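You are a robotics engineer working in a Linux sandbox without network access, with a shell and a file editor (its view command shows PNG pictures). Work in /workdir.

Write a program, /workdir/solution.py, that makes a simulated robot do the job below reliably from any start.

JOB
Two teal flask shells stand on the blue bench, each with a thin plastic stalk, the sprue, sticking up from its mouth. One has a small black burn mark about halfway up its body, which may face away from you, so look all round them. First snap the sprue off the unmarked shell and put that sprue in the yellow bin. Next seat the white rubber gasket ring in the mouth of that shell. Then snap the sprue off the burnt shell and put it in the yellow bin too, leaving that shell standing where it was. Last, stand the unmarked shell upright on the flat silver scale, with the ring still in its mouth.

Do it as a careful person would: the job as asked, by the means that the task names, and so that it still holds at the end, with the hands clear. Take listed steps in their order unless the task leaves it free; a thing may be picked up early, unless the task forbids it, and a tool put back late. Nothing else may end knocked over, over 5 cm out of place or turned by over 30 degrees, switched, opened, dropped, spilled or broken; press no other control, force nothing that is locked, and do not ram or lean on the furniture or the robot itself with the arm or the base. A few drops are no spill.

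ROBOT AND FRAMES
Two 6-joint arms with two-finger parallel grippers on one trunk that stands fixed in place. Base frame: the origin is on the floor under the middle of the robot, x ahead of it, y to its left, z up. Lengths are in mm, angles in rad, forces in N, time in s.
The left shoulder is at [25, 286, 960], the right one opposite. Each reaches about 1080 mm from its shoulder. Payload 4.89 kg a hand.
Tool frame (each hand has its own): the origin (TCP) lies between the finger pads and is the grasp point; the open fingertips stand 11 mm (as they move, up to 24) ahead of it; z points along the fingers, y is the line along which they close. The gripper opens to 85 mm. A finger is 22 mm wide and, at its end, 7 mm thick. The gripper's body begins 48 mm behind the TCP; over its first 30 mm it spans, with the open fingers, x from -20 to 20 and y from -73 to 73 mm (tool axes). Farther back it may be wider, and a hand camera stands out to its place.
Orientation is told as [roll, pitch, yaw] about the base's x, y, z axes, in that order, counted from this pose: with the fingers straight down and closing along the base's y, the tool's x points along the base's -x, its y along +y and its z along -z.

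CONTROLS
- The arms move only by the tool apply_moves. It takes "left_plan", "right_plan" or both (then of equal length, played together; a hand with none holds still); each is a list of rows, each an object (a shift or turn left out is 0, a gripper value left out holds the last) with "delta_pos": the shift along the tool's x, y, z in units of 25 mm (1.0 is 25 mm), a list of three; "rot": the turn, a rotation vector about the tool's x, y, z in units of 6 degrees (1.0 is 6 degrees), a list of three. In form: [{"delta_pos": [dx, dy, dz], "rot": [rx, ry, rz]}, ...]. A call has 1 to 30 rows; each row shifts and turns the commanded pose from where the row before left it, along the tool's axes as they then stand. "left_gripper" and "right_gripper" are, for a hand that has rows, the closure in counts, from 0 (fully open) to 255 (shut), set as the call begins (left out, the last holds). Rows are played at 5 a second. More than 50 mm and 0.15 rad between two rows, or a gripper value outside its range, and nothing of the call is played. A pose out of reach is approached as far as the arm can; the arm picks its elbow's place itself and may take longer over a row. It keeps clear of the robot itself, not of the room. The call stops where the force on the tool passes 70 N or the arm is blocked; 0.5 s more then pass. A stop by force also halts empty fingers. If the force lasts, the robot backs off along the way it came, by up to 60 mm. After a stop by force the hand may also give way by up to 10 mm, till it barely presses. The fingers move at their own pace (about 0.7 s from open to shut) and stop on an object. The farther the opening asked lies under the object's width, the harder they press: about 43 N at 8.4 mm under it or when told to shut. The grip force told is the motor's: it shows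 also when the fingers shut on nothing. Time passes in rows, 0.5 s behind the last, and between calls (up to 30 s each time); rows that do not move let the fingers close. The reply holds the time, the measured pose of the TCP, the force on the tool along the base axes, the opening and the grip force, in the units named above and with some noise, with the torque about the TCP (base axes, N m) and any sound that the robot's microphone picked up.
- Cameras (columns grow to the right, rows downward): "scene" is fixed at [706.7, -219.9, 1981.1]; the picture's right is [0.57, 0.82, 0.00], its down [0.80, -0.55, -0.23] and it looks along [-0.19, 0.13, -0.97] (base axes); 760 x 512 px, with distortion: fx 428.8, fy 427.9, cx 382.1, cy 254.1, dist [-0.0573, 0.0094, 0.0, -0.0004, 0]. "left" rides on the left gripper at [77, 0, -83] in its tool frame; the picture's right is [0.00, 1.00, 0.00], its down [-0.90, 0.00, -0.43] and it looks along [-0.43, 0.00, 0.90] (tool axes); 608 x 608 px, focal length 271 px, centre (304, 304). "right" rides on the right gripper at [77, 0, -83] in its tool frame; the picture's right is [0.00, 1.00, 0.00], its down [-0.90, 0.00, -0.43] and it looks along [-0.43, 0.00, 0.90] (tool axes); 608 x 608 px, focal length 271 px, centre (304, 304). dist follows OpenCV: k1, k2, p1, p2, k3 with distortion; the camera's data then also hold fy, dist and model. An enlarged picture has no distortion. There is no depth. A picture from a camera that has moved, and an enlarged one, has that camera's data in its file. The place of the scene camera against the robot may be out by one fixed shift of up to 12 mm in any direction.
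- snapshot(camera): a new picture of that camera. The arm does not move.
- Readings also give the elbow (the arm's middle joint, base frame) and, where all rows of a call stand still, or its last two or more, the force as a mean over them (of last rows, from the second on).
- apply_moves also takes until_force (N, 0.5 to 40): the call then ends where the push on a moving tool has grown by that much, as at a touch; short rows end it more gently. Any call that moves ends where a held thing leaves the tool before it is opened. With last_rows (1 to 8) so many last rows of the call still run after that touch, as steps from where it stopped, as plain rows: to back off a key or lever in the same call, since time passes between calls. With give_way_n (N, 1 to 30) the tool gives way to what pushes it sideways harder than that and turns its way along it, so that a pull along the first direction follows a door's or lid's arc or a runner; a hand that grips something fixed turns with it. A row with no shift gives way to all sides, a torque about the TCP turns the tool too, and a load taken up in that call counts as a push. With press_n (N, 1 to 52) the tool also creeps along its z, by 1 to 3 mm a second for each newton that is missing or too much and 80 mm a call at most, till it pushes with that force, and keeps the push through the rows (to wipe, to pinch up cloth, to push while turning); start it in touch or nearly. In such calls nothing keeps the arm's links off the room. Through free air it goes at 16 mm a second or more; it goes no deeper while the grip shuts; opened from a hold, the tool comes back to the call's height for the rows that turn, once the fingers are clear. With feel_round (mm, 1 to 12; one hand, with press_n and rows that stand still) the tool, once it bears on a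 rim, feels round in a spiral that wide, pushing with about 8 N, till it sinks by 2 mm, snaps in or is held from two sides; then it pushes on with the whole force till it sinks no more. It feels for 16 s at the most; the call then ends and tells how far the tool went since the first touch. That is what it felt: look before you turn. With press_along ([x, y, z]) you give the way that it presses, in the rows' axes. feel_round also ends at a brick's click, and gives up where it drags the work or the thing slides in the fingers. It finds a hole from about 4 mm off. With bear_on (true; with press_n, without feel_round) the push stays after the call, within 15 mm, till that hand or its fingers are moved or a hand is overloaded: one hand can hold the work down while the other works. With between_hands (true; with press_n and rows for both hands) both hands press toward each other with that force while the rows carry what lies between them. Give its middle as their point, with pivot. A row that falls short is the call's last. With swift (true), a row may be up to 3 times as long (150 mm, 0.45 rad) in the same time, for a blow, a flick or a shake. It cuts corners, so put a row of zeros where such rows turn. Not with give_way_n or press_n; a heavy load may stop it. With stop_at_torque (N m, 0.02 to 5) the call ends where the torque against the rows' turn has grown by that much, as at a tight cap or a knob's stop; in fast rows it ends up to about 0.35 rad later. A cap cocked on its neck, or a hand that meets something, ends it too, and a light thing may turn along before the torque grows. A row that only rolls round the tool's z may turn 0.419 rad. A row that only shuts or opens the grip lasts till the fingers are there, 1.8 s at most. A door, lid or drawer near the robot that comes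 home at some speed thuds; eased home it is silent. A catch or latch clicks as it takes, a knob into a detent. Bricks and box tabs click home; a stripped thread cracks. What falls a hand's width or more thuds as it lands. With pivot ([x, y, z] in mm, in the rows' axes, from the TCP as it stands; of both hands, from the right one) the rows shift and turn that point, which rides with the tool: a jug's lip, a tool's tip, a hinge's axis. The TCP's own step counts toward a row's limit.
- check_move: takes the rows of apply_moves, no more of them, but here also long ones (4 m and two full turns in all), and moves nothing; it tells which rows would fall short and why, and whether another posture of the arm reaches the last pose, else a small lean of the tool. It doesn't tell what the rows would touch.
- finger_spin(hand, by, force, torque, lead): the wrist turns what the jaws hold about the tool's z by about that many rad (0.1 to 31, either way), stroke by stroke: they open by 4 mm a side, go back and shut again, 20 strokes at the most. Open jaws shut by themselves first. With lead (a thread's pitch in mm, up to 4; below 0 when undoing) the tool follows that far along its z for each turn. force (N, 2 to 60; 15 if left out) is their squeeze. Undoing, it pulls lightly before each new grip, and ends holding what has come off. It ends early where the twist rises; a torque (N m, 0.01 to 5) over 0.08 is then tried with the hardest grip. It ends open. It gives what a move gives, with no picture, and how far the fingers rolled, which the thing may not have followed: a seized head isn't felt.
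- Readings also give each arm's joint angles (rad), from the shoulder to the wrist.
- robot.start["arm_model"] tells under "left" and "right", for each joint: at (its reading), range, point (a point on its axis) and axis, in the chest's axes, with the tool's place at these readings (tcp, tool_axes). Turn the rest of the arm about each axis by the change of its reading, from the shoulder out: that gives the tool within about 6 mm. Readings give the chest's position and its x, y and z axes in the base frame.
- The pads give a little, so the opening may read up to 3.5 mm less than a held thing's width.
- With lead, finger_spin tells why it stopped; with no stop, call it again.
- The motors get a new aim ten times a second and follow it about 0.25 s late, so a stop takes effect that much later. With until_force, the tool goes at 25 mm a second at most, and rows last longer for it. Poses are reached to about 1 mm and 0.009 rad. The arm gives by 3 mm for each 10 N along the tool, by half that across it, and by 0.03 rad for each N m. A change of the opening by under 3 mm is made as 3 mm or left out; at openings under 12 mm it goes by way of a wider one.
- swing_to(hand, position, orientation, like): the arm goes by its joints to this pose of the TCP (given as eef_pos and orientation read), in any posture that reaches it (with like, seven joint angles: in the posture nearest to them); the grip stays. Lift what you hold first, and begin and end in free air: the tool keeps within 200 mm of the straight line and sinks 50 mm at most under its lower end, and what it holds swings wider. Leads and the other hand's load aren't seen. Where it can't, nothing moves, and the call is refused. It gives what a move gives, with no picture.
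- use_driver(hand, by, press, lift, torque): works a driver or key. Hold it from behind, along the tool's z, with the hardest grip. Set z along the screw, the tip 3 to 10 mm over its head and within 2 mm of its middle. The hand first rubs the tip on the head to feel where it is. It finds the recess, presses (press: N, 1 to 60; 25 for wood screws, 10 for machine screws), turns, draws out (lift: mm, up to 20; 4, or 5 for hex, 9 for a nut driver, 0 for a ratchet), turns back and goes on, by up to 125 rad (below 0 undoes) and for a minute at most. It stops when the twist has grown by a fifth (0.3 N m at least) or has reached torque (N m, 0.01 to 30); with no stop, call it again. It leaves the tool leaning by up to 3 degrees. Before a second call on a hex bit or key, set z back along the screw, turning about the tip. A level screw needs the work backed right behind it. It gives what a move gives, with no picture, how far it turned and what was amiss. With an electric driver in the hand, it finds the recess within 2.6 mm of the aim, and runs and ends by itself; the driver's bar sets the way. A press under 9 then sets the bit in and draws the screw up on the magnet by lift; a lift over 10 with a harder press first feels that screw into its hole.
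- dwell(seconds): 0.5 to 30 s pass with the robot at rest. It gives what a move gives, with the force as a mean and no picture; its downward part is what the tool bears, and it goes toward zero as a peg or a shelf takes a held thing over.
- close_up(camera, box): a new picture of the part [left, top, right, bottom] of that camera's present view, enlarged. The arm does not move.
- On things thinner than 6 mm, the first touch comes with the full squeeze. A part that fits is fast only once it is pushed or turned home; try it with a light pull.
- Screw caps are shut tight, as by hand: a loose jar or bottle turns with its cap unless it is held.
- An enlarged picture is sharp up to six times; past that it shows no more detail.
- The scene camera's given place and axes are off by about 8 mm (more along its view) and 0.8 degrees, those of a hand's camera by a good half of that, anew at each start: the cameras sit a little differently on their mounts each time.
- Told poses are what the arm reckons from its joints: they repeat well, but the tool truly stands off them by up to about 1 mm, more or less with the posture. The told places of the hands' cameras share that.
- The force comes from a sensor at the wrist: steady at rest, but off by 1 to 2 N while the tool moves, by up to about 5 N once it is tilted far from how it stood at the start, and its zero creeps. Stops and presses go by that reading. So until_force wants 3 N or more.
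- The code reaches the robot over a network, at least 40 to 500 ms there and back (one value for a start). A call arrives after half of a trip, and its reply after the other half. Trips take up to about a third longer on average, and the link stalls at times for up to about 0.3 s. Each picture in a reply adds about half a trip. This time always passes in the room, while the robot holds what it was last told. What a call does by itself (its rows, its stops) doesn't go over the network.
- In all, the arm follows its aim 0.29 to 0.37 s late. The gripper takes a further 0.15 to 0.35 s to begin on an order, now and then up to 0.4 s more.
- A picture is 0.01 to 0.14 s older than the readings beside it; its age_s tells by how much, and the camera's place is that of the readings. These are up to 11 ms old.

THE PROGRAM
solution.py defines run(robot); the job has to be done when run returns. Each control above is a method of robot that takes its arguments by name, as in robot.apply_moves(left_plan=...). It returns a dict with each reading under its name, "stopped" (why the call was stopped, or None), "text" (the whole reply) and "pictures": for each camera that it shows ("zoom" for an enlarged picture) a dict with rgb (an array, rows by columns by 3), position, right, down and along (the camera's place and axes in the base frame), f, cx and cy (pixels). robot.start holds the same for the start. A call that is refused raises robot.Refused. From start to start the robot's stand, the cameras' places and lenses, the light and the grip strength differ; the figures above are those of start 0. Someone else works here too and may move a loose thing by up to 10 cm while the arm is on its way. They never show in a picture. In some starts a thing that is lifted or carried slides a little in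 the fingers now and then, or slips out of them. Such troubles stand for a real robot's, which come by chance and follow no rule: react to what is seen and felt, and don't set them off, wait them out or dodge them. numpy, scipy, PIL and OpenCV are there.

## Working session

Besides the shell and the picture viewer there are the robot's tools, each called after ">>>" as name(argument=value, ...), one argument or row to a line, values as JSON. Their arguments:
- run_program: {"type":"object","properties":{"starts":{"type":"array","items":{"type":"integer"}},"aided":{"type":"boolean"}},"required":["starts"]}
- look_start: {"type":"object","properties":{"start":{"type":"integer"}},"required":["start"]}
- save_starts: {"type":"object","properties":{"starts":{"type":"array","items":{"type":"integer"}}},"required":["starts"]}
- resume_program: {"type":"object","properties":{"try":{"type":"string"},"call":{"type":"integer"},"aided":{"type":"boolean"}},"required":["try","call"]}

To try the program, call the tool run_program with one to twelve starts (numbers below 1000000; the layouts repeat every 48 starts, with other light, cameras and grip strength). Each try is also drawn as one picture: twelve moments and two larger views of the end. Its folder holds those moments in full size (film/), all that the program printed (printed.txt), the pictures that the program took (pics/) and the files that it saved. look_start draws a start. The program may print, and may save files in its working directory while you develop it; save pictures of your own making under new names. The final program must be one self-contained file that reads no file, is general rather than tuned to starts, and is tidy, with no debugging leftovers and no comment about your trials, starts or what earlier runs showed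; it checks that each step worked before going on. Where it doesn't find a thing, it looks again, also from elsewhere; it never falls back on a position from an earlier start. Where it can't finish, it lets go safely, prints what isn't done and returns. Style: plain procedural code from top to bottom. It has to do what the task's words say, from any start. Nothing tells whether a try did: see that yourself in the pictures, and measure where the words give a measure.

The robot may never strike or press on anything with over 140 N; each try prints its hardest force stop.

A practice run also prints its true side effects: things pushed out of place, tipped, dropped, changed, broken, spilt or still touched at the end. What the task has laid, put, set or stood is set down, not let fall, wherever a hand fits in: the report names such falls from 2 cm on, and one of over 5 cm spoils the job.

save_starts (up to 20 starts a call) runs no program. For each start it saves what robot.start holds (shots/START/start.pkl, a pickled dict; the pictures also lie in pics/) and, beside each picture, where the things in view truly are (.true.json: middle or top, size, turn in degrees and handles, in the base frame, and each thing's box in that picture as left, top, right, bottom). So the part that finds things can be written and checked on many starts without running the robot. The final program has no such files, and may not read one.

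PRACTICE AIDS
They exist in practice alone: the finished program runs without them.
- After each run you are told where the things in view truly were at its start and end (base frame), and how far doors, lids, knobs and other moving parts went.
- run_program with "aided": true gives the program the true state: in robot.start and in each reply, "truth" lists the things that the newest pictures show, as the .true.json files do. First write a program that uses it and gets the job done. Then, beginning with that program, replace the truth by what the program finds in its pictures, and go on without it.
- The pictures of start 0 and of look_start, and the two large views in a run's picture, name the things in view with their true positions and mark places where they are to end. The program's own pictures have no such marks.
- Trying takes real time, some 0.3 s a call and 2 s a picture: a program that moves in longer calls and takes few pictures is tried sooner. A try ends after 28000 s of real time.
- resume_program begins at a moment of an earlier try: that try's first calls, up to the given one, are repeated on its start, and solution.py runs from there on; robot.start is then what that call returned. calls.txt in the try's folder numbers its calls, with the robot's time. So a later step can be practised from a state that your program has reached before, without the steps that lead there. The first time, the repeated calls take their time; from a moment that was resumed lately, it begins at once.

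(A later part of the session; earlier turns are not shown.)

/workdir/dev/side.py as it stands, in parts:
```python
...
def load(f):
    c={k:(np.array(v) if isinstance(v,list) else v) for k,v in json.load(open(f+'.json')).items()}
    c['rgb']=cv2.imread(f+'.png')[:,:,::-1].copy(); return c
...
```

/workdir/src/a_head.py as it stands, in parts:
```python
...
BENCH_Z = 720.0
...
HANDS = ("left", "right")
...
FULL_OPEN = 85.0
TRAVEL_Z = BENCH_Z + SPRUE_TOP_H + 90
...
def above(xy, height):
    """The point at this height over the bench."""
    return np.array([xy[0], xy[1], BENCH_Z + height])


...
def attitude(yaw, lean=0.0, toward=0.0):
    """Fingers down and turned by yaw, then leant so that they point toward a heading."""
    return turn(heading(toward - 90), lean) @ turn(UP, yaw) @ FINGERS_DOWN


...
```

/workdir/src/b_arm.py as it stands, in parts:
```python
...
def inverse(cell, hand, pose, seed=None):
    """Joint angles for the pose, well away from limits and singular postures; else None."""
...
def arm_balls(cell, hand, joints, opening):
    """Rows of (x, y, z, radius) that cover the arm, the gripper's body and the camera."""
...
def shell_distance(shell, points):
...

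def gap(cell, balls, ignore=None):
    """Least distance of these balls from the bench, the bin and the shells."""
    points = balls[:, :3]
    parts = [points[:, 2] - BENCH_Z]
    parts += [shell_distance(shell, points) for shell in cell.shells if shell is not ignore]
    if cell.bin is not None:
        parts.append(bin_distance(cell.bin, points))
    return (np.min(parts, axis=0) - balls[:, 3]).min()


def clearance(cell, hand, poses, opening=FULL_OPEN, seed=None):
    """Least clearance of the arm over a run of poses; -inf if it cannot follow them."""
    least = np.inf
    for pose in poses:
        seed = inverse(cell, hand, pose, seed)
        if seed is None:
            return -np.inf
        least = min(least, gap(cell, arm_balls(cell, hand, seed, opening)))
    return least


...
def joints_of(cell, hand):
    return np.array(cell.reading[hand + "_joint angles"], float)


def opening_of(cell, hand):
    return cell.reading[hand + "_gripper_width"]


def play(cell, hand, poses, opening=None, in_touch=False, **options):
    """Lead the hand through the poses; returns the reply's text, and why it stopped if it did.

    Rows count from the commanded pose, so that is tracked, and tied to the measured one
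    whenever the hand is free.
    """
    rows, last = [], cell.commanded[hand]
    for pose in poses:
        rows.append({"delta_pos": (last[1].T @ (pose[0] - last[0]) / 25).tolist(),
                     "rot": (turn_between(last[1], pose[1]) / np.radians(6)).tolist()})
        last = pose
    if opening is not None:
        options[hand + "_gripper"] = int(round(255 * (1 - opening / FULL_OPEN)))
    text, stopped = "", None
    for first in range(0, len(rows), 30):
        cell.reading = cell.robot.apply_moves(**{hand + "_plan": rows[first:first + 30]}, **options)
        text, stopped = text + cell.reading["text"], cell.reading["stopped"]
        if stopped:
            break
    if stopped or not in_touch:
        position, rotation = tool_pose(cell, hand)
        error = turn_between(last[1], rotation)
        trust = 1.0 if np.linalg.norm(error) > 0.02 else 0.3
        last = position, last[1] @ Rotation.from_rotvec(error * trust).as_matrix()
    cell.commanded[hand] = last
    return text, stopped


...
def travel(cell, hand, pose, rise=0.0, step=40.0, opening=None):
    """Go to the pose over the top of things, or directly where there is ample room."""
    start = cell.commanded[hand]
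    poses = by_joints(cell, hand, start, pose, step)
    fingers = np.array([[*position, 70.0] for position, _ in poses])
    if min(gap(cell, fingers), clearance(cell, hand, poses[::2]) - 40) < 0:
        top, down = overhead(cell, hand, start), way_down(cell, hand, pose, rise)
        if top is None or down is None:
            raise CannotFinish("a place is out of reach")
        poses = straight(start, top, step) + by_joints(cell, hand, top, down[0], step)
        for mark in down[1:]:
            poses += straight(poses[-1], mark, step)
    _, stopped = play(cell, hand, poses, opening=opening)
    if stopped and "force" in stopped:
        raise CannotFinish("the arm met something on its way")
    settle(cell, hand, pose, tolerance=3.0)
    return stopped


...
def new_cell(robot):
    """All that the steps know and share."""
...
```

>>> run_program(
  starts=[0,5,10,15,20,25],
  aided=true,
)

```text
start 0: the program ran to its end; ended at 33 s after 18 calls; force stops 0; side effects: shell is still touched; shell/sprue is still touched; picture: runs/011_start0/film.png
truly, at the start (base frame, mm): untrimmed flask shell middle [585.0, 126.0, 903.0], turned -90.0 degrees; sprue middle [585.0, 150.0, 1102.0], turned -90.0 degrees; sample bin middle [580.0, -100.0, 782.0], turned 0.0 degrees; gasket ring middle [650.0, 350.0, 723.0]; shell top [585.0, 150.0, 1067.0], turned -90.0 degrees; flask shell with a black burn mark middle [585.0, -374.0, 903.0], turned -90.0 degrees; sprue middle [585.0, -350.0, 1102.0], turned -90.0 degrees; bench scale middle [840.0, -240.0, 729.0], turned -90.0 degrees
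truly, at the end (base frame, mm): untrimmed flask shell middle [585.0, 125.0, 903.0], turned -90.0 degrees; sprue middle [586.0, 150.0, 1109.0], turned -90.0 degrees; sample bin middle [580.0, -100.0, 782.0], turned 0.0 degrees; gasket ring middle [650.0, 350.0, 723.0]; shell top [585.0, 149.0, 1067.0], turned -90.0 degrees; flask shell with a black burn mark middle [585.0, -374.0, 903.0], turned -90.0 degrees; sprue middle [585.0, -350.0, 1102.0], turned -90.0 degrees; bench scale middle [840.0, -240.0, 729.0], turned -90.0 degrees; gasket tray middle [815.0, 120.0, 731.0], turned -90.0 degrees; pliers middle [822.0, -83.0, 728.0], turned 5.0 degrees; dwell switch of the foil press middle [934.0, 65.0, 785.0], turned to 0.0 degrees (shut 0.0, open 90.0); stamp button of the foil press middle [938.0, -5.0, 785.0], slid to -0.0 (shut 0.0, open 6.0); heat switch of the foil press middle [934.0, 135.0, 785.0], turned to 90.0 degrees (shut 0.0, open 90.0); stop button of the foil press middle [938.0, -70.0, 785.0], slid to -0.0 (shut 0.0, open 6.0); power switch of the foil press middle [934.0, 205.0, 785.0], turned to 90.0 degrees (shut 0.0, open 90.0); bench scale tare button middle [754.0, -295.0, 739.0], slid to -0.0 (shut 0.0, open 2.0)
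truly, parts that move: stamp button of the foil press slides from 0 (shut) to 6 (open) mm: -0 at the start, -0 to -0 on the way, -0 at the end; dwell switch of the foil press turns from 0 (shut) to 90 (open) degrees: 0 at the start, 0 to 0 on the way, 0 at the end; stop button of the foil press slides from 0 (shut) to 6 (open) mm: -0 at the start, -0 to -0 on the way, -0 at the end; heat switch of the foil press turns from 0 (shut) to 90 (open) degrees: 90 at the start, 90 to 90 on the way, 90 at the end; power switch of the foil press turns from 0 (shut) to 90 (open) degrees: 90 at the start, 90 to 90 on the way, 90 at the end; bench scale tare button slides from 0 (shut) to 2 (open) mm: -0 at the start, -0 to -0 on the way, -0 at the end
hold       r t 13.2 [585.4, 32.5, 977.8] [0.002, -0.384, 1.569] F [-1.5, -0.9, 0.5] T [0.05, -0.16, -0.03] w 26.0 42.6 
grip       l t 24.5 [585.4, 149.5, 1121.5] [0.001, 0.255, 1.567] F [-1.2, 0.2, -0.5] T [-0.05, -0.06, -0.02] w 6.8 41.8 
pull
1         [585.1, 149.2, 1122.2] [0.001, 0.256, 1.567] F [0.1, -0.4, -2.2] T [-0.12, 0.05, -0.01] w 6.8 
2         [585.0, 148.9, 1122.7] [0.001, 0.255, 1.567] F [0.5, -1.0, -4.0] T [-0.03, 0.11, -0.02] w 6.8 
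3         [585.7, 149.1, 1123.5] [0.004, 0.255, 1.567] F [0.6, -1.6, -6.3] T [-0.09, 0.17, -0.05] w 6.8 
4         [584.7, 149.0, 1124.9] [0.002, 0.253, 1.567] F [1.0, -2.1, -8.0] T [-0.04, 0.0, 0.01] w 6.8 
5         [585.2, 149.8, 1129.2] [0.0, 0.255, 1.568] F [0.9, 0.2, 0.0] T [-0.02, 0.03, 0.0] w 6.8 POP
    [('untri', [585.0, 125.0, 903.0], -90.0, 0, [720.0, 1085.0]), ('sprue', [586.0, 150.0, 1109.0], -90.0, 0, [1070.0, 1149.0]), ('sprue', [585.0, -350.0, 1102.0], -90.0, 0, [1062.0, 1141.0])]

start 5: the program ran to its end; ended at 35 s after 22 calls; force stops 0; side effects: shell is still touched; shell/sprue is still touched; picture: runs/011_start5/film.png
truly, at the start (base frame, mm): untrimmed flask shell middle [585.0, 126.0, 903.0], turned -90.0 degrees; sprue middle [585.0, 150.0, 1102.0], turned -90.0 degrees; sample bin middle [580.0, -100.0, 782.0], turned 0.0 degrees; gasket ring middle [650.0, 350.0, 723.0]; shell top [585.0, 150.0, 1067.0], turned -90.0 degrees; flask shell with a black burn mark middle [585.0, -374.0, 903.0], turned -90.0 degrees; sprue middle [585.0, -350.0, 1102.0], turned -90.0 degrees; bench scale middle [840.0, -240.0, 729.0], turned -90.0 degrees
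truly, at the end (base frame, mm): untrimmed flask shell middle [584.0, 126.0, 903.0], turned -90.0 degrees; sprue middle [587.0, 150.0, 1104.0], turned -90.0 degrees; sample bin middle [580.0, -100.0, 782.0], turned 0.0 degrees; gasket ring middle [650.0, 350.0, 723.0]; shell top [585.0, 150.0, 1067.0], turned -90.0 degrees; flask shell with a black burn mark middle [585.0, -374.0, 903.0], turned -90.0 degrees; sprue middle [585.0, -350.0, 1102.0], turned -90.0 degrees; bench scale middle [840.0, -240.0, 729.0], turned -90.0 degrees; gasket tray middle [815.0, 120.0, 731.0], turned -90.0 degrees; pliers middle [822.0, -83.0, 728.0], turned 5.0 degrees; dwell switch of the foil press middle [934.0, 65.0, 785.0], turned to 0.0 degrees (shut 0.0, open 90.0); stamp button of the foil press middle [938.0, -5.0, 785.0], slid to -0.0 (shut 0.0, open 6.0); heat switch of the foil press middle [934.0, 135.0, 785.0], turned to 90.0 degrees (shut 0.0, open 90.0); stop button of the foil press middle [938.0, -70.0, 785.0], slid to -0.0 (shut 0.0, open 6.0); power switch of the foil press middle [934.0, 205.0, 785.0], turned to 90.0 degrees (shut 0.0, open 90.0); bench scale tare button middle [754.0, -295.0, 739.0], slid to -0.0 (shut 0.0, open 2.0)
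truly, parts that move: stamp button of the foil press slides from 0 (shut) to 6 (open) mm: -0 at the start, -0 to -0 on the way, -0 at the end; dwell switch of the foil press turns from 0 (shut) to 90 (open) degrees: 0 at the start, 0 to 0 on the way, 0 at the end; stop button of the foil press slides from 0 (shut) to 6 (open) mm: -0 at the start, -0 to -0 on the way, -0 at the end; heat switch of the foil press turns from 0 (shut) to 90 (open) degrees: 90 at the start, 90 to 90 on the way, 90 at the end; power switch of the foil press turns from 0 (shut) to 90 (open) degrees: 90 at the start, 90 to 90 on the way, 90 at the end; bench scale tare button slides from 0 (shut) to 2 (open) mm: -0 at the start, -0 to -0 on the way, -0 at the end
hold       r t 16.3 [584.5, 32.0, 977.6] [0.0, -0.389, 1.571] F [1.0, -0.5, -1.1] T [0.16, 0.19, -0.01] w 25.9 33.8 
grip       l t 28.4 [584.3, 150.1, 1122.4] [-0.002, 0.26, 1.571] F [0.5, -1.4, 0.1] T [0.19, -0.03, -0.01] w 6.8 32.4 
bend+x
1         [585.3, 150.2, 1122.7] [0.011, 0.264, 1.575] F [-1.2, 0.7, -0.2] T [-0.08, -0.17, -0.01] w 6.8 
2         [586.1, 150.3, 1122.8] [0.019, 0.263, 1.574] F [-1.7, 0.3, -1.0] T [-0.01, -0.37, 0.0] w 6.8 
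3         [586.6, 149.9, 1122.9] [0.024, 0.26, 1.576] F [-1.2, 0.0, -1.0] T [-0.13, -0.4, -0.01] w 6.8 
4         [587.4, 150.3, 1124.2] [0.052, 0.267, 1.583] F [-2.9, 0.7, 3.9] T [-0.1, -0.09, 0.03] w 6.8 POP
    [('untri', [584.0, 126.0, 903.0], -90.0, 0, [720.0, 1085.0]), ('sprue', [587.0, 150.0, 1104.0], -90.0, 3, [1064.0, 1143.0]), ('sprue', [585.0, -350.0, 1102.0], -90.0, 0, [1062.0, 1141.0])]

start 10: the program ran to its end; ended at 24 s after 13 calls; force stops 0; side effects: shell is still touched; shell/sprue is still touched; picture: runs/011_start10/film.png
truly, at the start (base frame, mm): untrimmed flask shell middle [585.0, 126.0, 903.0], turned -90.0 degrees; sprue middle [585.0, 150.0, 1102.0], turned -90.0 degrees; sample bin middle [580.0, -100.0, 782.0], turned 0.0 degrees; gasket ring middle [650.0, 350.0, 723.0]; shell top [585.0, 150.0, 1067.0], turned -90.0 degrees; flask shell with a black burn mark middle [585.0, -374.0, 903.0], turned -90.0 degrees; sprue middle [585.0, -350.0, 1102.0], turned -90.0 degrees; bench scale middle [840.0, -240.0, 729.0], turned -90.0 degrees
truly, at the end (base frame, mm): untrimmed flask shell middle [585.0, 126.0, 903.0], turned -90.0 degrees; sprue middle [583.0, 150.0, 1103.0], turned -90.0 degrees; sample bin middle [580.0, -100.0, 782.0], turned 0.0 degrees; shell top [585.0, 150.0, 1067.0], turned -90.0 degrees; flask shell with a black burn mark middle [585.0, -374.0, 903.0], turned -90.0 degrees; sprue middle [585.0, -350.0, 1102.0], turned -90.0 degrees; bench scale middle [840.0, -240.0, 729.0], turned -90.0 degrees; gasket tray middle [815.0, 120.0, 731.0], turned -90.0 degrees; pliers middle [822.0, -83.0, 728.0], turned 5.0 degrees; dwell switch of the foil press middle [934.0, 65.0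, 785.0], turned to 0.0 degrees (shut 0.0, open 90.0); stamp button of the foil press middle [938.0, -5.0, 785.0], slid to -0.0 (shut 0.0, open 6.0); heat switch of the foil press middle [934.0, 135.0, 785.0], turned to 90.0 degrees (shut 0.0, open 90.0); stop button of the foil press middle [938.0, -70.0, 785.0], slid to -0.0 (shut 0.0, open 6.0); power switch of the foil press middle [934.0, 205.0, 785.0], turned to 90.0 degrees (shut 0.0, open 90.0); bench scale tare button middle [754.0, -295.0, 739.0], slid to -0.0 (shut 0.0, open 2.0)
truly, parts that move: stamp button of the foil press slides from 0 (shut) to 6 (open) mm: -0 at the start, -0 to -0 on the way, -0 at the end; dwell switch of the foil press turns from 0 (shut) to 90 (open) degrees: 0 at the start, 0 to 0 on the way, 0 at the end; stop button of the foil press slides from 0 (shut) to 6 (open) mm: -0 at the start, -0 to -0 on the way, -0 at the end; heat switch of the foil press turns from 0 (shut) to 90 (open) degrees: 90 at the start, 90 to 90 on the way, 90 at the end; power switch of the foil press turns from 0 (shut) to 90 (open) degrees: 90 at the start, 90 to 90 on the way, 90 at the end; bench scale tare button slides from 0 (shut) to 2 (open) mm: -0 at the start, -0 to -0 on the way, -0 at the end
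hold       r t 12.2 [585.0, 31.9, 977.9] [0.0, -0.384, 1.571] F [0.0, -0.9, 0.2] T [0.02, 0.02, 0.05] w 26.0 40.5 
grip       l t 18.0 [585.1, 150.0, 1122.1] [0.0, 0.26, 1.571] F [0.0, -0.2, 0.6] T [0.05, 0.02, 0.03] w 6.7 39.8 
bend-x
1         [584.7, 150.1, 1122.1] [-0.007, 0.262, 1.569] F [0.1, 0.3, -0.2] T [0.03, 0.14, 0.0] w 6.7 
2         [583.6, 150.2, 1122.2] [-0.018, 0.262, 1.567] F [1.0, -1.2, 0.6] T [-0.01, 0.32, 0.01] w 6.7 
3         [583.1, 150.0, 1122.2] [-0.023, 0.26, 1.565] F [0.8, -0.5, 0.1] T [-0.04, 0.44, 0.01] w 6.7 
4         [582.5, 150.1, 1122.5] [-0.033, 0.262, 1.564] F [-0.5, 0.0, -0.3] T [0.0, -0.07, -0.03] w 6.7 POP
    [('untri', [585.0, 125.0, 903.0], -90.0, 0, [720.0, 1085.0]), ('sprue', [584.0, 150.0, 1102.0], -90.0, 2, [1063.0, 1142.0]), ('sprue', [585.0, -350.0, 1102.0], -90.0, 0, [1062.0, 1141.0])]

start 15: the program ran to its end; ended at 40 s after 21 calls; force stops 0; side effects: shell is still touched; shell/sprue is still touched; picture: runs/011_start15/film.png
truly, at the start (base frame, mm): untrimmed flask shell middle [585.0, 126.0, 903.0], turned -90.0 degrees; sprue middle [585.0, 150.0, 1102.0], turned -90.0 degrees; sample bin middle [580.0, -100.0, 782.0], turned 0.0 degrees; gasket ring middle [650.0, 350.0, 723.0]; shell top [585.0, 150.0, 1067.0], turned -90.0 degrees; flask shell with a black burn mark middle [585.0, -374.0, 903.0], turned -90.0 degrees; sprue middle [585.0, -350.0, 1102.0], turned -90.0 degrees; bench scale middle [840.0, -240.0, 729.0], turned -90.0 degrees
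truly, at the end (base frame, mm): untrimmed flask shell middle [585.0, 126.0, 903.0], turned -90.0 degrees; sprue middle [585.0, 150.0, 1102.0], turned -90.0 degrees; sample bin middle [580.0, -100.0, 782.0], turned 0.0 degrees; gasket ring middle [650.0, 350.0, 723.0]; shell top [585.0, 150.0, 1067.0], turned -90.0 degrees; flask shell with a black burn mark middle [585.0, -374.0, 903.0], turned -90.0 degrees; sprue middle [585.0, -350.0, 1102.0], turned -90.0 degrees; bench scale middle [840.0, -240.0, 729.0], turned -90.0 degrees; gasket tray middle [815.0, 120.0, 731.0], turned -90.0 degrees; pliers middle [822.0, -83.0, 728.0], turned 5.0 degrees; dwell switch of the foil press middle [934.0, 65.0, 785.0], turned to 0.0 degrees (shut 0.0, open 90.0); stamp button of the foil press middle [938.0, -5.0, 785.0], slid to -0.0 (shut 0.0, open 6.0); heat switch of the foil press middle [934.0, 135.0, 785.0], turned to 90.0 degrees (shut 0.0, open 90.0); stop button of the foil press middle [938.0, -70.0, 785.0], slid to -0.0 (shut 0.0, open 6.0); power switch of the foil press middle [934.0, 205.0, 785.0], turned to 90.0 degrees (shut 0.0, open 90.0); bench scale tare button middle [754.0, -295.0, 739.0], slid to -0.0 (shut 0.0, open 2.0)
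truly, parts that move: stamp button of the foil press slides from 0 (shut) to 6 (open) mm: -0 at the start, -0 to -0 on the way, -0 at the end; dwell switch of the foil press turns from 0 (shut) to 90 (open) degrees: 0 at the start, 0 to 0 on the way, 0 at the end; stop button of the foil press slides from 0 (shut) to 6 (open) mm: -0 at the start, -0 to -0 on the way, -0 at the end; heat switch of the foil press turns from 0 (shut) to 90 (open) degrees: 90 at the start, 90 to 90 on the way, 90 at the end; power switch of the foil press turns from 0 (shut) to 90 (open) degrees: 90 at the start, 90 to 90 on the way, 90 at the end; bench scale tare button slides from 0 (shut) to 2 (open) mm: -0 at the start, -0 to -0 on the way, -0 at the end
hold       r t 13.3 [585.1, 31.7, 977.8] [0.0, -0.382, 1.572] F [0.0, -1.2, -0.3] T [0.14, 0.04, 0.03] w 26.0 31.9 
grip       l t 22.3 [585.2, 149.9, 1121.8] [0.0, 0.262, 1.571] F [-0.5, 0.8, 0.4] T [-0.11, 0.11, 0.0] w 6.7 30.7 
twist
1         [585.1, 150.3, 1121.8] [0.003, 0.264, 1.604] F [0.6, -0.9, 0.2] T [0.07, -0.01, -0.09] w 6.7 
2         [585.3, 150.2, 1121.8] [0.004, 0.262, 1.637] F [0.3, 0.5, 0.1] T [0.01, -0.03, -0.07] w 6.7 
3         [585.1, 150.2, 1121.7] [0.003, 0.262, 1.674] F [0.4, 0.5, -0.4] T [-0.03, -0.07, -0.08] w 6.7 
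4         [585.0, 150.2, 1121.7] [0.003, 0.262, 1.707] F [0.2, 0.9, -0.3] T [-0.1, -0.1, -0.07] w 6.7 
5         [585.3, 150.1, 1121.8] [0.004, 0.262, 1.74] F [-0.2, 0.9, 0.3] T [-0.05, -0.09, -0.06] w 6.7 
6         [585.1, 150.1, 1121.7] [0.004, 0.262, 1.779] F [1.1, 0.2, 0.6] T [0.04, 0.05, -0.11] w 6.7 
8         [585.0, 150.1, 1121.7] [0.004, 0.262, 1.848] F [1.2, 0.5, -0.2] T [-0.04, -0.02, -0.11] w 6.7 
10        [585.3, 150.0, 1121.7] [0.003, 0.262, 1.918] F [-0.5, 0.8, 1.4] T [-0.04, -0.17, -0.07] w 6.7 
13        [585.2, 150.3, 1121.7] [0.003, 0.262, 2.021] F [0.1, -0.4, 0.2] T [-0.08, -0.12, -0.07] w 6.7 
16        [585.1, 150.1, 1121.7] [0.002, 0.262, 2.126] F [-0.1, 1.4, 0.3] T [-0.14, -0.14, -0.09] w 6.7 
    [('untri', [585.0, 126.0, 903.0], -90.0, 0, [720.0, 1085.0]), ('sprue', [585.0, 150.0, 1102.0], -90.0, 0, [1062.0, 1141.0]), ('sprue', [585.0, -350.0, 1102.0], -90.0, 0, [1062.0, 1141.0])]

start 20: the program ran to its end; ended at 42 s after 23 calls; force stops 0; side effects: shell is still touched; shell/sprue is still touched; picture: runs/011_start20/film.png
truly, at the start (base frame, mm): untrimmed flask shell middle [585.0, 126.0, 903.0], turned -90.0 degrees; sprue middle [585.0, 150.0, 1102.0], turned -90.0 degrees; sample bin middle [580.0, -100.0, 782.0], turned 0.0 degrees; gasket ring middle [650.0, 350.0, 723.0]; shell top [585.0, 150.0, 1067.0], turned -90.0 degrees; flask shell with a black burn mark middle [585.0, -374.0, 903.0], turned -90.0 degrees; sprue middle [585.0, -350.0, 1102.0], turned -90.0 degrees; bench scale middle [840.0, -240.0, 729.0], turned -90.0 degrees
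truly, at the end (base frame, mm): untrimmed flask shell middle [586.0, 124.0, 903.0], turned -90.0 degrees; sprue middle [586.0, 145.0, 1103.0], turned -90.0 degrees; sample bin middle [580.0, -100.0, 782.0], turned 0.0 degrees; gasket ring middle [650.0, 350.0, 723.0]; shell top [586.0, 146.0, 1068.0], turned -90.0 degrees; flask shell with a black burn mark middle [585.0, -374.0, 903.0], turned -90.0 degrees; sprue middle [585.0, -350.0, 1102.0], turned -90.0 degrees; bench scale middle [840.0, -240.0, 729.0], turned -90.0 degrees; gasket tray middle [815.0, 120.0, 731.0], turned -90.0 degrees; pliers middle [822.0, -83.0, 728.0], turned 5.0 degrees; dwell switch of the foil press middle [934.0, 65.0, 785.0], turned to 0.0 degrees (shut 0.0, open 90.0); stamp button of the foil press middle [938.0, -5.0, 785.0], slid to -0.0 (shut 0.0, open 6.0); heat switch of the foil press middle [934.0, 135.0, 785.0], turned to 90.0 degrees (shut 0.0, open 90.0); stop button of the foil press middle [938.0, -70.0, 785.0], slid to -0.0 (shut 0.0, open 6.0); power switch of the foil press middle [934.0, 205.0, 785.0], turned to 90.0 degrees (shut 0.0, open 90.0); bench scale tare button middle [754.0, -295.0, 739.0], slid to -0.0 (shut 0.0, open 2.0)
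truly, parts that move: stamp button of the foil press slides from 0 (shut) to 6 (open) mm: -0 at the start, -0 to -0 on the way, -0 at the end; dwell switch of the foil press turns from 0 (shut) to 90 (open) degrees: 0 at the start, 0 to 0 on the way, 0 at the end; stop button of the foil press slides from 0 (shut) to 6 (open) mm: -0 at the start, -0 to -0 on the way, -0 at the end; heat switch of the foil press turns from 0 (shut) to 90 (open) degrees: 90 at the start, 90 to 90 on the way, 90 at the end; power switch of the foil press turns from 0 (shut) to 90 (open) degrees: 90 at the start, 90 to 90 on the way, 90 at the end; bench scale tare button slides from 0 (shut) to 2 (open) mm: -0 at the start, -0 to -0 on the way, -0 at the end
hold       r t 17.7 [585.1, 32.4, 978.1] [0.002, -0.389, 1.571] F [-0.4, -0.8, 1.2] T [0.01, -0.04, -0.06] w 26.0 40.6 
grip       l t 25.1 [585.0, 150.3, 1122.1] [0.0, 0.265, 1.574] F [-1.3, 0.2, 0.8] T [-0.04, 0.0, 0.02] w 6.9 40.0 
bend-y
1         [584.8, 150.1, 1122.1] [0.0, 0.26, 1.574] F [-0.2, 0.0, -0.2] T [-0.26, -0.03, 0.04] w 6.9 
2         [585.5, 149.2, 1122.2] [0.0, 0.246, 1.574] F [0.0, 1.5, -0.3] T [-0.3, -0.04, 0.02] w 6.9 
3         [585.4, 149.1, 1122.1] [0.0, 0.233, 1.576] F [0.1, 1.2, 2.0] T [-0.3, -0.03, 0.03] w 6.9 
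4         [585.4, 147.9, 1122.1] [0.002, 0.218, 1.576] F [-0.5, 2.0, 1.8] T [-0.22, -0.07, 0.01] w 6.9 
5         [585.5, 147.4, 1122.1] [0.0, 0.211, 1.574] F [-0.6, 3.1, 2.1] T [-0.26, -0.03, 0.02] w 6.9 
6         [585.2, 146.6, 1122.3] [0.0, 0.194, 1.575] F [-0.1, 3.7, 3.0] T [-0.15, -0.07, 0.02] w 6.9 
8         [585.4, 145.3, 1122.0] [0.002, 0.169, 1.574] F [0.7, 4.3, 0.4] T [-0.22, -0.01, -0.03] w 6.9 
10        [586.2, 144.3, 1122.7] [0.002, 0.146, 1.574] F [-0.1, 4.6, 1.0] T [-0.13, 0.02, -0.02] w 6.9 
13        [585.5, 142.7, 1122.7] [0.0, 0.11, 1.576] F [0.4, 5.6, 3.0] T [-0.16, -0.01, 0.02] w 6.9 
16        [585.8, 140.8, 1122.8] [-0.002, 0.07, 1.576] F [0.1, 7.0, 3.3] T [-0.13, 0.01, 0.0] w 6.9 
    [('untri', [586.0, 124.0, 903.0], -90.0, 1, [719.0, 1087.0]), ('sprue', [586.0, 145.0, 1103.0], -90.0, 2, [1062.0, 1143.0]), ('sprue', [585.0, -350.0, 1102.0], -90.0, 0, [1062.0, 1141.0])]

start 25: the program ran to its end; ended at 38 s after 22 calls; force stops 0; side effects: shell is still touched; shell/sprue is still touched; picture: runs/011_start25/film.png
truly, at the start (base frame, mm): untrimmed flask shell middle [585.0, 126.0, 903.0], turned -90.0 degrees; sprue middle [585.0, 150.0, 1102.0], turned -90.0 degrees; sample bin middle [580.0, -100.0, 782.0], turned 0.0 degrees; gasket ring middle [650.0, 350.0, 723.0]; shell top [585.0, 150.0, 1067.0], turned -90.0 degrees; flask shell with a black burn mark middle [585.0, -374.0, 903.0], turned -90.0 degrees; sprue middle [585.0, -350.0, 1102.0], turned -90.0 degrees; bench scale middle [840.0, -240.0, 729.0], turned -90.0 degrees
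truly, at the end (base frame, mm): untrimmed flask shell middle [585.0, 129.0, 904.0], turned -90.0 degrees; sprue middle [585.0, 157.0, 1103.0], turned -90.0 degrees; sample bin middle [580.0, -100.0, 782.0], turned 0.0 degrees; gasket ring middle [650.0, 350.0, 723.0]; shell top [585.0, 156.0, 1068.0], turned -90.0 degrees; flask shell with a black burn mark middle [585.0, -374.0, 903.0], turned -90.0 degrees; sprue middle [585.0, -350.0, 1102.0], turned -90.0 degrees; bench scale middle [840.0, -240.0, 729.0], turned -90.0 degrees; gasket tray middle [815.0, 120.0, 731.0], turned -90.0 degrees; pliers middle [822.0, -83.0, 728.0], turned 5.0 degrees; dwell switch of the foil press middle [934.0, 65.0, 785.0], turned to 0.0 degrees (shut 0.0, open 90.0); stamp button of the foil press middle [938.0, -5.0, 785.0], slid to -0.0 (shut 0.0, open 6.0); heat switch of the foil press middle [934.0, 135.0, 785.0], turned to 90.0 degrees (shut 0.0, open 90.0); stop button of the foil press middle [938.0, -70.0, 785.0], slid to -0.0 (shut 0.0, open 6.0); power switch of the foil press middle [934.0, 205.0, 785.0], turned to 90.0 degrees (shut 0.0, open 90.0); bench scale tare button middle [754.0, -295.0, 739.0], slid to -0.0 (shut 0.0, open 2.0)
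truly, parts that move: stamp button of the foil press slides from 0 (shut) to 6 (open) mm: -0 at the start, -0 to -0 on the way, -0 at the end; dwell switch of the foil press turns from 0 (shut) to 90 (open) degrees: 0 at the start, 0 to 0 on the way, 0 at the end; stop button of the foil press slides from 0 (shut) to 6 (open) mm: -0 at the start, -0 to -0 on the way, -0 at the end; heat switch of the foil press turns from 0 (shut) to 90 (open) degrees: 90 at the start, 90 to 90 on the way, 90 at the end; power switch of the foil press turns from 0 (shut) to 90 (open) degrees: 90 at the start, 90 to 90 on the way, 90 at the end; bench scale tare button slides from 0 (shut) to 2 (open) mm: -0 at the start, -0 to -0 on the way, -0 at the end
hold       r t 16.8 [584.7, 32.1, 977.9] [0.002, -0.384, 1.571] F [0.3, -0.5, 0.4] T [0.05, 0.04, 0.05] w 26.0 30.8 
grip       l t 22.6 [584.9, 150.1, 1122.3] [0.0, 0.265, 1.569] F [-0.8, 0.6, -0.1] T [-0.1, 0.0, 0.02] w 6.8 30.4 
shear
1         [585.2, 150.5, 1122.3] [0.002, 0.267, 1.569] F [-0.4, -1.8, 0.4] T [-0.07, 0.04, -0.03] w 6.8 
2         [584.9, 151.2, 1122.5] [0.0, 0.269, 1.569] F [0.3, -3.6, 0.2] T [-0.12, 0.04, -0.02] w 6.8 
3         [584.9, 151.2, 1122.5] [0.0, 0.269, 1.569] F [0.1, -3.4, 0.1] T [-0.13, 0.01, -0.01] w 6.8 
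4         [585.2, 152.0, 1122.6] [0.0, 0.271, 1.569] F [-0.2, -5.4, 0.4] T [-0.16, 0.04, -0.01] w 6.8 
5         [585.2, 152.0, 1122.6] [0.0, 0.271, 1.569] F [-0.2, -5.2, 0.4] T [-0.18, 0.03, -0.01] w 6.8 
6         [585.2, 152.5, 1122.7] [0.0, 0.273, 1.569] F [-0.6, -6.6, 2.3] T [-0.17, 0.05, -0.02] w 6.8 
8         [585.2, 153.6, 1123.0] [0.0, 0.276, 1.567] F [-0.6, -8.6, 2.5] T [-0.22, 0.02, 0.0] w 6.8 
10        [584.9, 154.5, 1122.9] [0.0, 0.278, 1.567] F [-0.4, -9.7, 1.9] T [-0.32, 0.03, 0.0] w 6.8 
13        [584.4, 156.3, 1123.5] [-0.002, 0.281, 1.567] F [-0.6, -11.5, 1.9] T [-0.34, 0.01, 0.02] w 6.8 
16        [584.6, 157.7, 1123.5] [0.0, 0.284, 1.567] F [-0.3, -13.8, 2.3] T [-0.42, 0.03, 0.01] w 6.8 
    [('untri', [585.0, 129.0, 904.0], -90.0, 1, [720.0, 1089.0]), ('sprue', [585.0, 157.0, 1103.0], -90.0, 1, [1063.0, 1143.0]), ('sprue', [585.0, -350.0, 1102.0], -90.0, 0, [1062.0, 1141.0])]
```

```bash
cd /workdir; python3 - <<'EOF'
s=open('src/b_arm.py').read()
s=s.replace('''def gap(cell, balls, ignore=None):
    """Least distance of these balls from the bench, the bin and the shells."""
    points = balls[:, :3]
    parts = [points[:, 2] - BENCH_Z]
    parts += [shell_distance(shell, points) for shell in cell.shells if shell is not ignore]
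''','''def gap(cell, hand, balls):
    """Least distance of a hand's balls from the bench, the bin, the shells and the other arm."""
    points = balls[:, :3]
    parts = [points[:, 2] - BENCH_Z] + [shell_distance(shell, points) for shell in cell.shells]
    other = cell.standing[HANDS[hand == "left"]]
    parts.append((np.linalg.norm(points[:, None] - other[:, :3], axis=2) - other[:, 3]).min(axis=1))
''')
s=s.replace("gap(cell, arm_balls(cell, hand, seed, opening))","gap(cell, hand, arm_balls(cell, hand, seed, opening))")
s=s.replace("gap(cell, fingers)","gap(cell, hand, fingers)")
s=s.replace('''    cell.commanded[hand] = last
    return text, stopped''','''    cell.commanded[hand] = last
    cell.standing[hand] = arm_balls(cell, hand, joints_of(cell, hand), opening_of(cell, hand))
    return text, stopped''')
s=s.replace('''    return cell
''','''    cell.standing = {hand: arm_balls(cell, hand, joints_of(cell, hand), FULL_OPEN) for hand in HANDS}
    return cell
''')
open('src/b_arm.py','w').write(s)
EOF
cat > dev/t1.py <<'EOF'
import pickle,time
exec(open('/workdir/src/a_head.py').read());exec(open('/workdir/src/b_arm.py').read())
np.set_printoptions(suppress=True,precision=2,linewidth=200)
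st=pickle.load(open('/workdir/shots/0/start.pkl','rb'))
cell=new_cell(SimpleNamespace(start=st))
def stand(h,pose,w=85): cell.standing[h]=arm_balls(cell,h,inverse(cell,h,pose),w)
def parkd(h): stand(h,(np.array([340.0, 1.3 * cell.shoulder[h][1], TRAVEL_Z + 60]), attitude(0)))
def fmt(res,n=3): return [tuple(int(v) for v in r) for r in sorted(res,reverse=True) if r[0]>-99][:n]
for dx,dy in ((0,0),(50,0),(50,100)):
    cell.shells=[SimpleNamespace(xy=np.array([585.+dx,y+dy]),spout=90,has_sprue=True) for y in (150,-350)]
    cell.bin=SimpleNamespace(xy=np.array([580.+dx,-100+dy]),yaw=90)
    for S in cell.shells:
        parkd('left');parkd('right')
        res=[(clearance(cell,'right',[(above(S.xy-[0,118],258),attitude(90,l,90))],60),l) for l in (10,15,20,25,30,35,45)]
        print(dx,dy,S.xy,'hold',[(int(a),b) for a,b in res if a>-99])
        stand('right',(above(S.xy-[0,118],258),attitude(90,25,90)),26)
        res=[]
        for l,tw,fl in itertools.product((0,15,25,35,45),range(-90,91,15),(0,180)):
            res.append((clearance(cell,'left',[(above(S.xy,416),attitude(tw+fl,l,tw))],30),l,tw,fl))
        for L in (0,15,25,35,45): print('    sprue',[fmt([r for r in res if r[1]==L and r[3]==f],2) for f in (0,180)])
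    parkd('right')
    if dx==50 and dy==0: continue
    for L,fl in ((0,0),(35,0),(35,180),(45,180)):
        foot=attitude(fl,L,0).T@[0,0,-73]
        res=[]
        for along,across,yaw,lean,toward in itertools.product((-60,-30,0,30,60),(-30,-15,0,15,30),range(-135,181,45),(0,10,20,30),(-30,0,30,60,90)):
            if lean==0 and toward: continue
            R=attitude(yaw,lean,toward)
            res.append((clearance(cell,'left',[(above(cell.bin.xy+[across,along],4)-R@foot,R)],15),along,across,yaw,lean,toward))
        print('  bin',L,fl,fmt(res,5))
EOF
python3 dev/t1.py
```

```text
0 0 [585. 150.] hold [(12, 10), (12, 15), (11, 20), (11, 25), (11, 30), (11, 35), (7, 45)]
    sprue [[(24, 0, -15, 0), (24, 0, -30, 0)], [(24, 0, -45, 180), (24, 0, 45, 180)]]
    sprue [[(24, 15, 15, 0), (24, 15, 0, 0)], [(24, 15, 0, 180), (24, 15, 45, 180)]]
    sprue [[(24, 25, -90, 0), (24, 25, 90, 0)], [(24, 25, 45, 180), (24, 25, -30, 180)]]
    sprue [[(24, 35, -90, 0), (24, 35, 75, 0)], [(24, 35, -30, 180), (24, 35, 75, 180)]]
    sprue [[(24, 45, -90, 0), (24, 45, -75, 0)], [(24, 45, -30, 180), (24, 45, 0, 180)]]
0 0 [ 585. -350.] hold [(12, 10), (12, 15), (11, 20), (11, 25), (11, 30), (11, 35), (11, 45)]
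    sprue [[], []]
    sprue [[], []]
    sprue [[], []]
    sprue [[(24, 35, -45, 0), (24, 35, -60, 0)], [(24, 35, -60, 180), (24, 35, -30, 180)]]
    sprue [[(24, 45, -45, 0), (24, 45, -60, 0)], [(24, 45, -60, 180), (24, 45, -30, 180)]]
  bin 0 0 [(12, 60, 0, -45, 30, 90), (12, 60, 0, -135, 30, 90), (12, 30, 0, -135, 20, 90), (12, 30, 0, -45, 20, 90), (12, 30, 30, 180, 20, 90)]
  bin 35 0 [(8, 60, -30, 180, 20, 0), (8, 30, -30, 180, 20, 0), (8, -60, -30, 180, 20, 0), (8, 0, -30, 180, 20, 0), (8, -30, -30, 180, 20, 0)]
  bin 35 180 [(21, 60, -30, 0, 30, 0), (21, 30, -30, 0, 30, 0), (21, 0, -30, 0, 30, 0), (21, -30, -30, 0, 30, 0), (21, -60, -30, 0, 30, 0)]
  bin 45 180 [(25, 60, -30, 0, 30, 0), (25, 30, -30, 0, 30, 0), (25, 0, -30, 0, 30, 0), (25, -30, -30, 0, 30, 0), (25, -60, -30, 0, 30, 0)]
50 0 [635. 150.] hold [(12, 10), (12, 15), (11, 20), (11, 25), (11, 30), (11, 35), (11, 45)]
    sprue [[(24, 0, -15, 0), (24, 0, -30, 0)], [(24, 0, 60, 180), (24, 0, -45, 180)]]
    sprue [[(24, 15, -15, 0), (24, 15, 0, 0)], [(24, 15, -90, 180), (24, 15, 0, 180)]]
    sprue [[(24, 25, -75, 0), (24, 25, 60, 0)], [(24, 25, -30, 180), (24, 25, -60, 180)]]
    sprue [[(24, 35, 60, 0), (24, 35, 45, 0)], [(24, 35, -30, 180), (24, 35, 45, 180)]]
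    sprue [[(24, 45, -90, 0), (24, 45, -75, 0)], [(24, 45, -30, 180), (24, 45, 0, 180)]]
50 0 [ 635. -350.] hold [(12, 10), (12, 15), (11, 20), (11, 25), (11, 30), (11, 35), (11, 45)]
    sprue [[], []]
    sprue [[], []]
    sprue [[], []]
    sprue [[(24, 35, -45, 0), (24, 35, -60, 0)], [(24, 35, -60, 180), (24, 35, -30, 180)]]
    sprue [[(24, 45, -45, 0), (24, 45, -60, 0)], [(24, 45, -30, 180), (24, 45, -60, 180)]]
50 100 [635. 250.] hold [(12, 10), (12, 15), (11, 20), (11, 25), (11, 30), (11, 35), (-13, 45)]
    sprue [[(24, 0, -15, 0), (24, 0, 0, 0)], [(24, 0, -45, 180), (24, 0, 60, 180)]]
    sprue [[(24, 15, 45, 0), (24, 15, 30, 0)], [(24, 15, 45, 180), (24, 15, -90, 180)]]
    sprue [[(24, 25, -90, 0), (24, 25, -60, 0)], [(24, 25, 30, 180), (24, 25, -60, 180)]]
    sprue [[(24, 35, 75, 0), (24, 35, -90, 0)], [(24, 35, 90, 180), (24, 35, 60, 180)]]
    sprue [[(24, 45, -75, 0), (24, 45, -60, 0)], [(24, 45, -90, 180), (24, 45, 15, 180)]]
50 100 [ 635. -250.] hold [(12, 10), (12, 15), (11, 20), (11, 25), (11, 30), (10, 35), (11, 45)]
    sprue [[], []]
    sprue [[], []]
    sprue [[(24, 25, -45, 0), (24, 25, -90, 0)], [(24, 25, -15, 180), (24, 25, -30, 180)]]
    sprue [[(24, 35, -45, 0), (24, 35, -60, 0)], [(24, 35, -60, 180), (24, 35, -75, 180)]]
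    sprue [[(24, 45, -45, 0), (24, 45, -60, 0)], [(24, 45, -60, 180), (24, 45, -75, 180)]]
  bin 0 0 [(17, 0, -15, 180, 10, 60), (16, 0, 30, 180, 20, 30), (16, 0, -15, 0, 10, 60), (15, 30, 0, 180, 20, 60), (14, 0, -30, 0, 10, 90)]
  bin 35 0 [(8, 30, -30, 180, 20, 0), (8, 0, -30, 180, 20, 0), (8, -30, -30, 180, 20, 0), (8, -60, -30, 180, 20, 0), (8, 60, -30, 180, 20, 0)]
  bin 35 180 [(21, 60, -30, 0, 30, 0), (21, 30, -30, 0, 30, 0), (21, 0, -30, 0, 30, 0), (21, -30, -30, 0, 30, 0), (21, -60, -30, 0, 30, 0)]
  bin 45 180 [(25, 30, -30, 0, 30, 0), (25, 0, -30, 0, 30, 0), (25, -30, -30, 0, 30, 0), (25, -60, -30, 0, 30, 0), (25, 60, -30, 0, 30, 0)]
```

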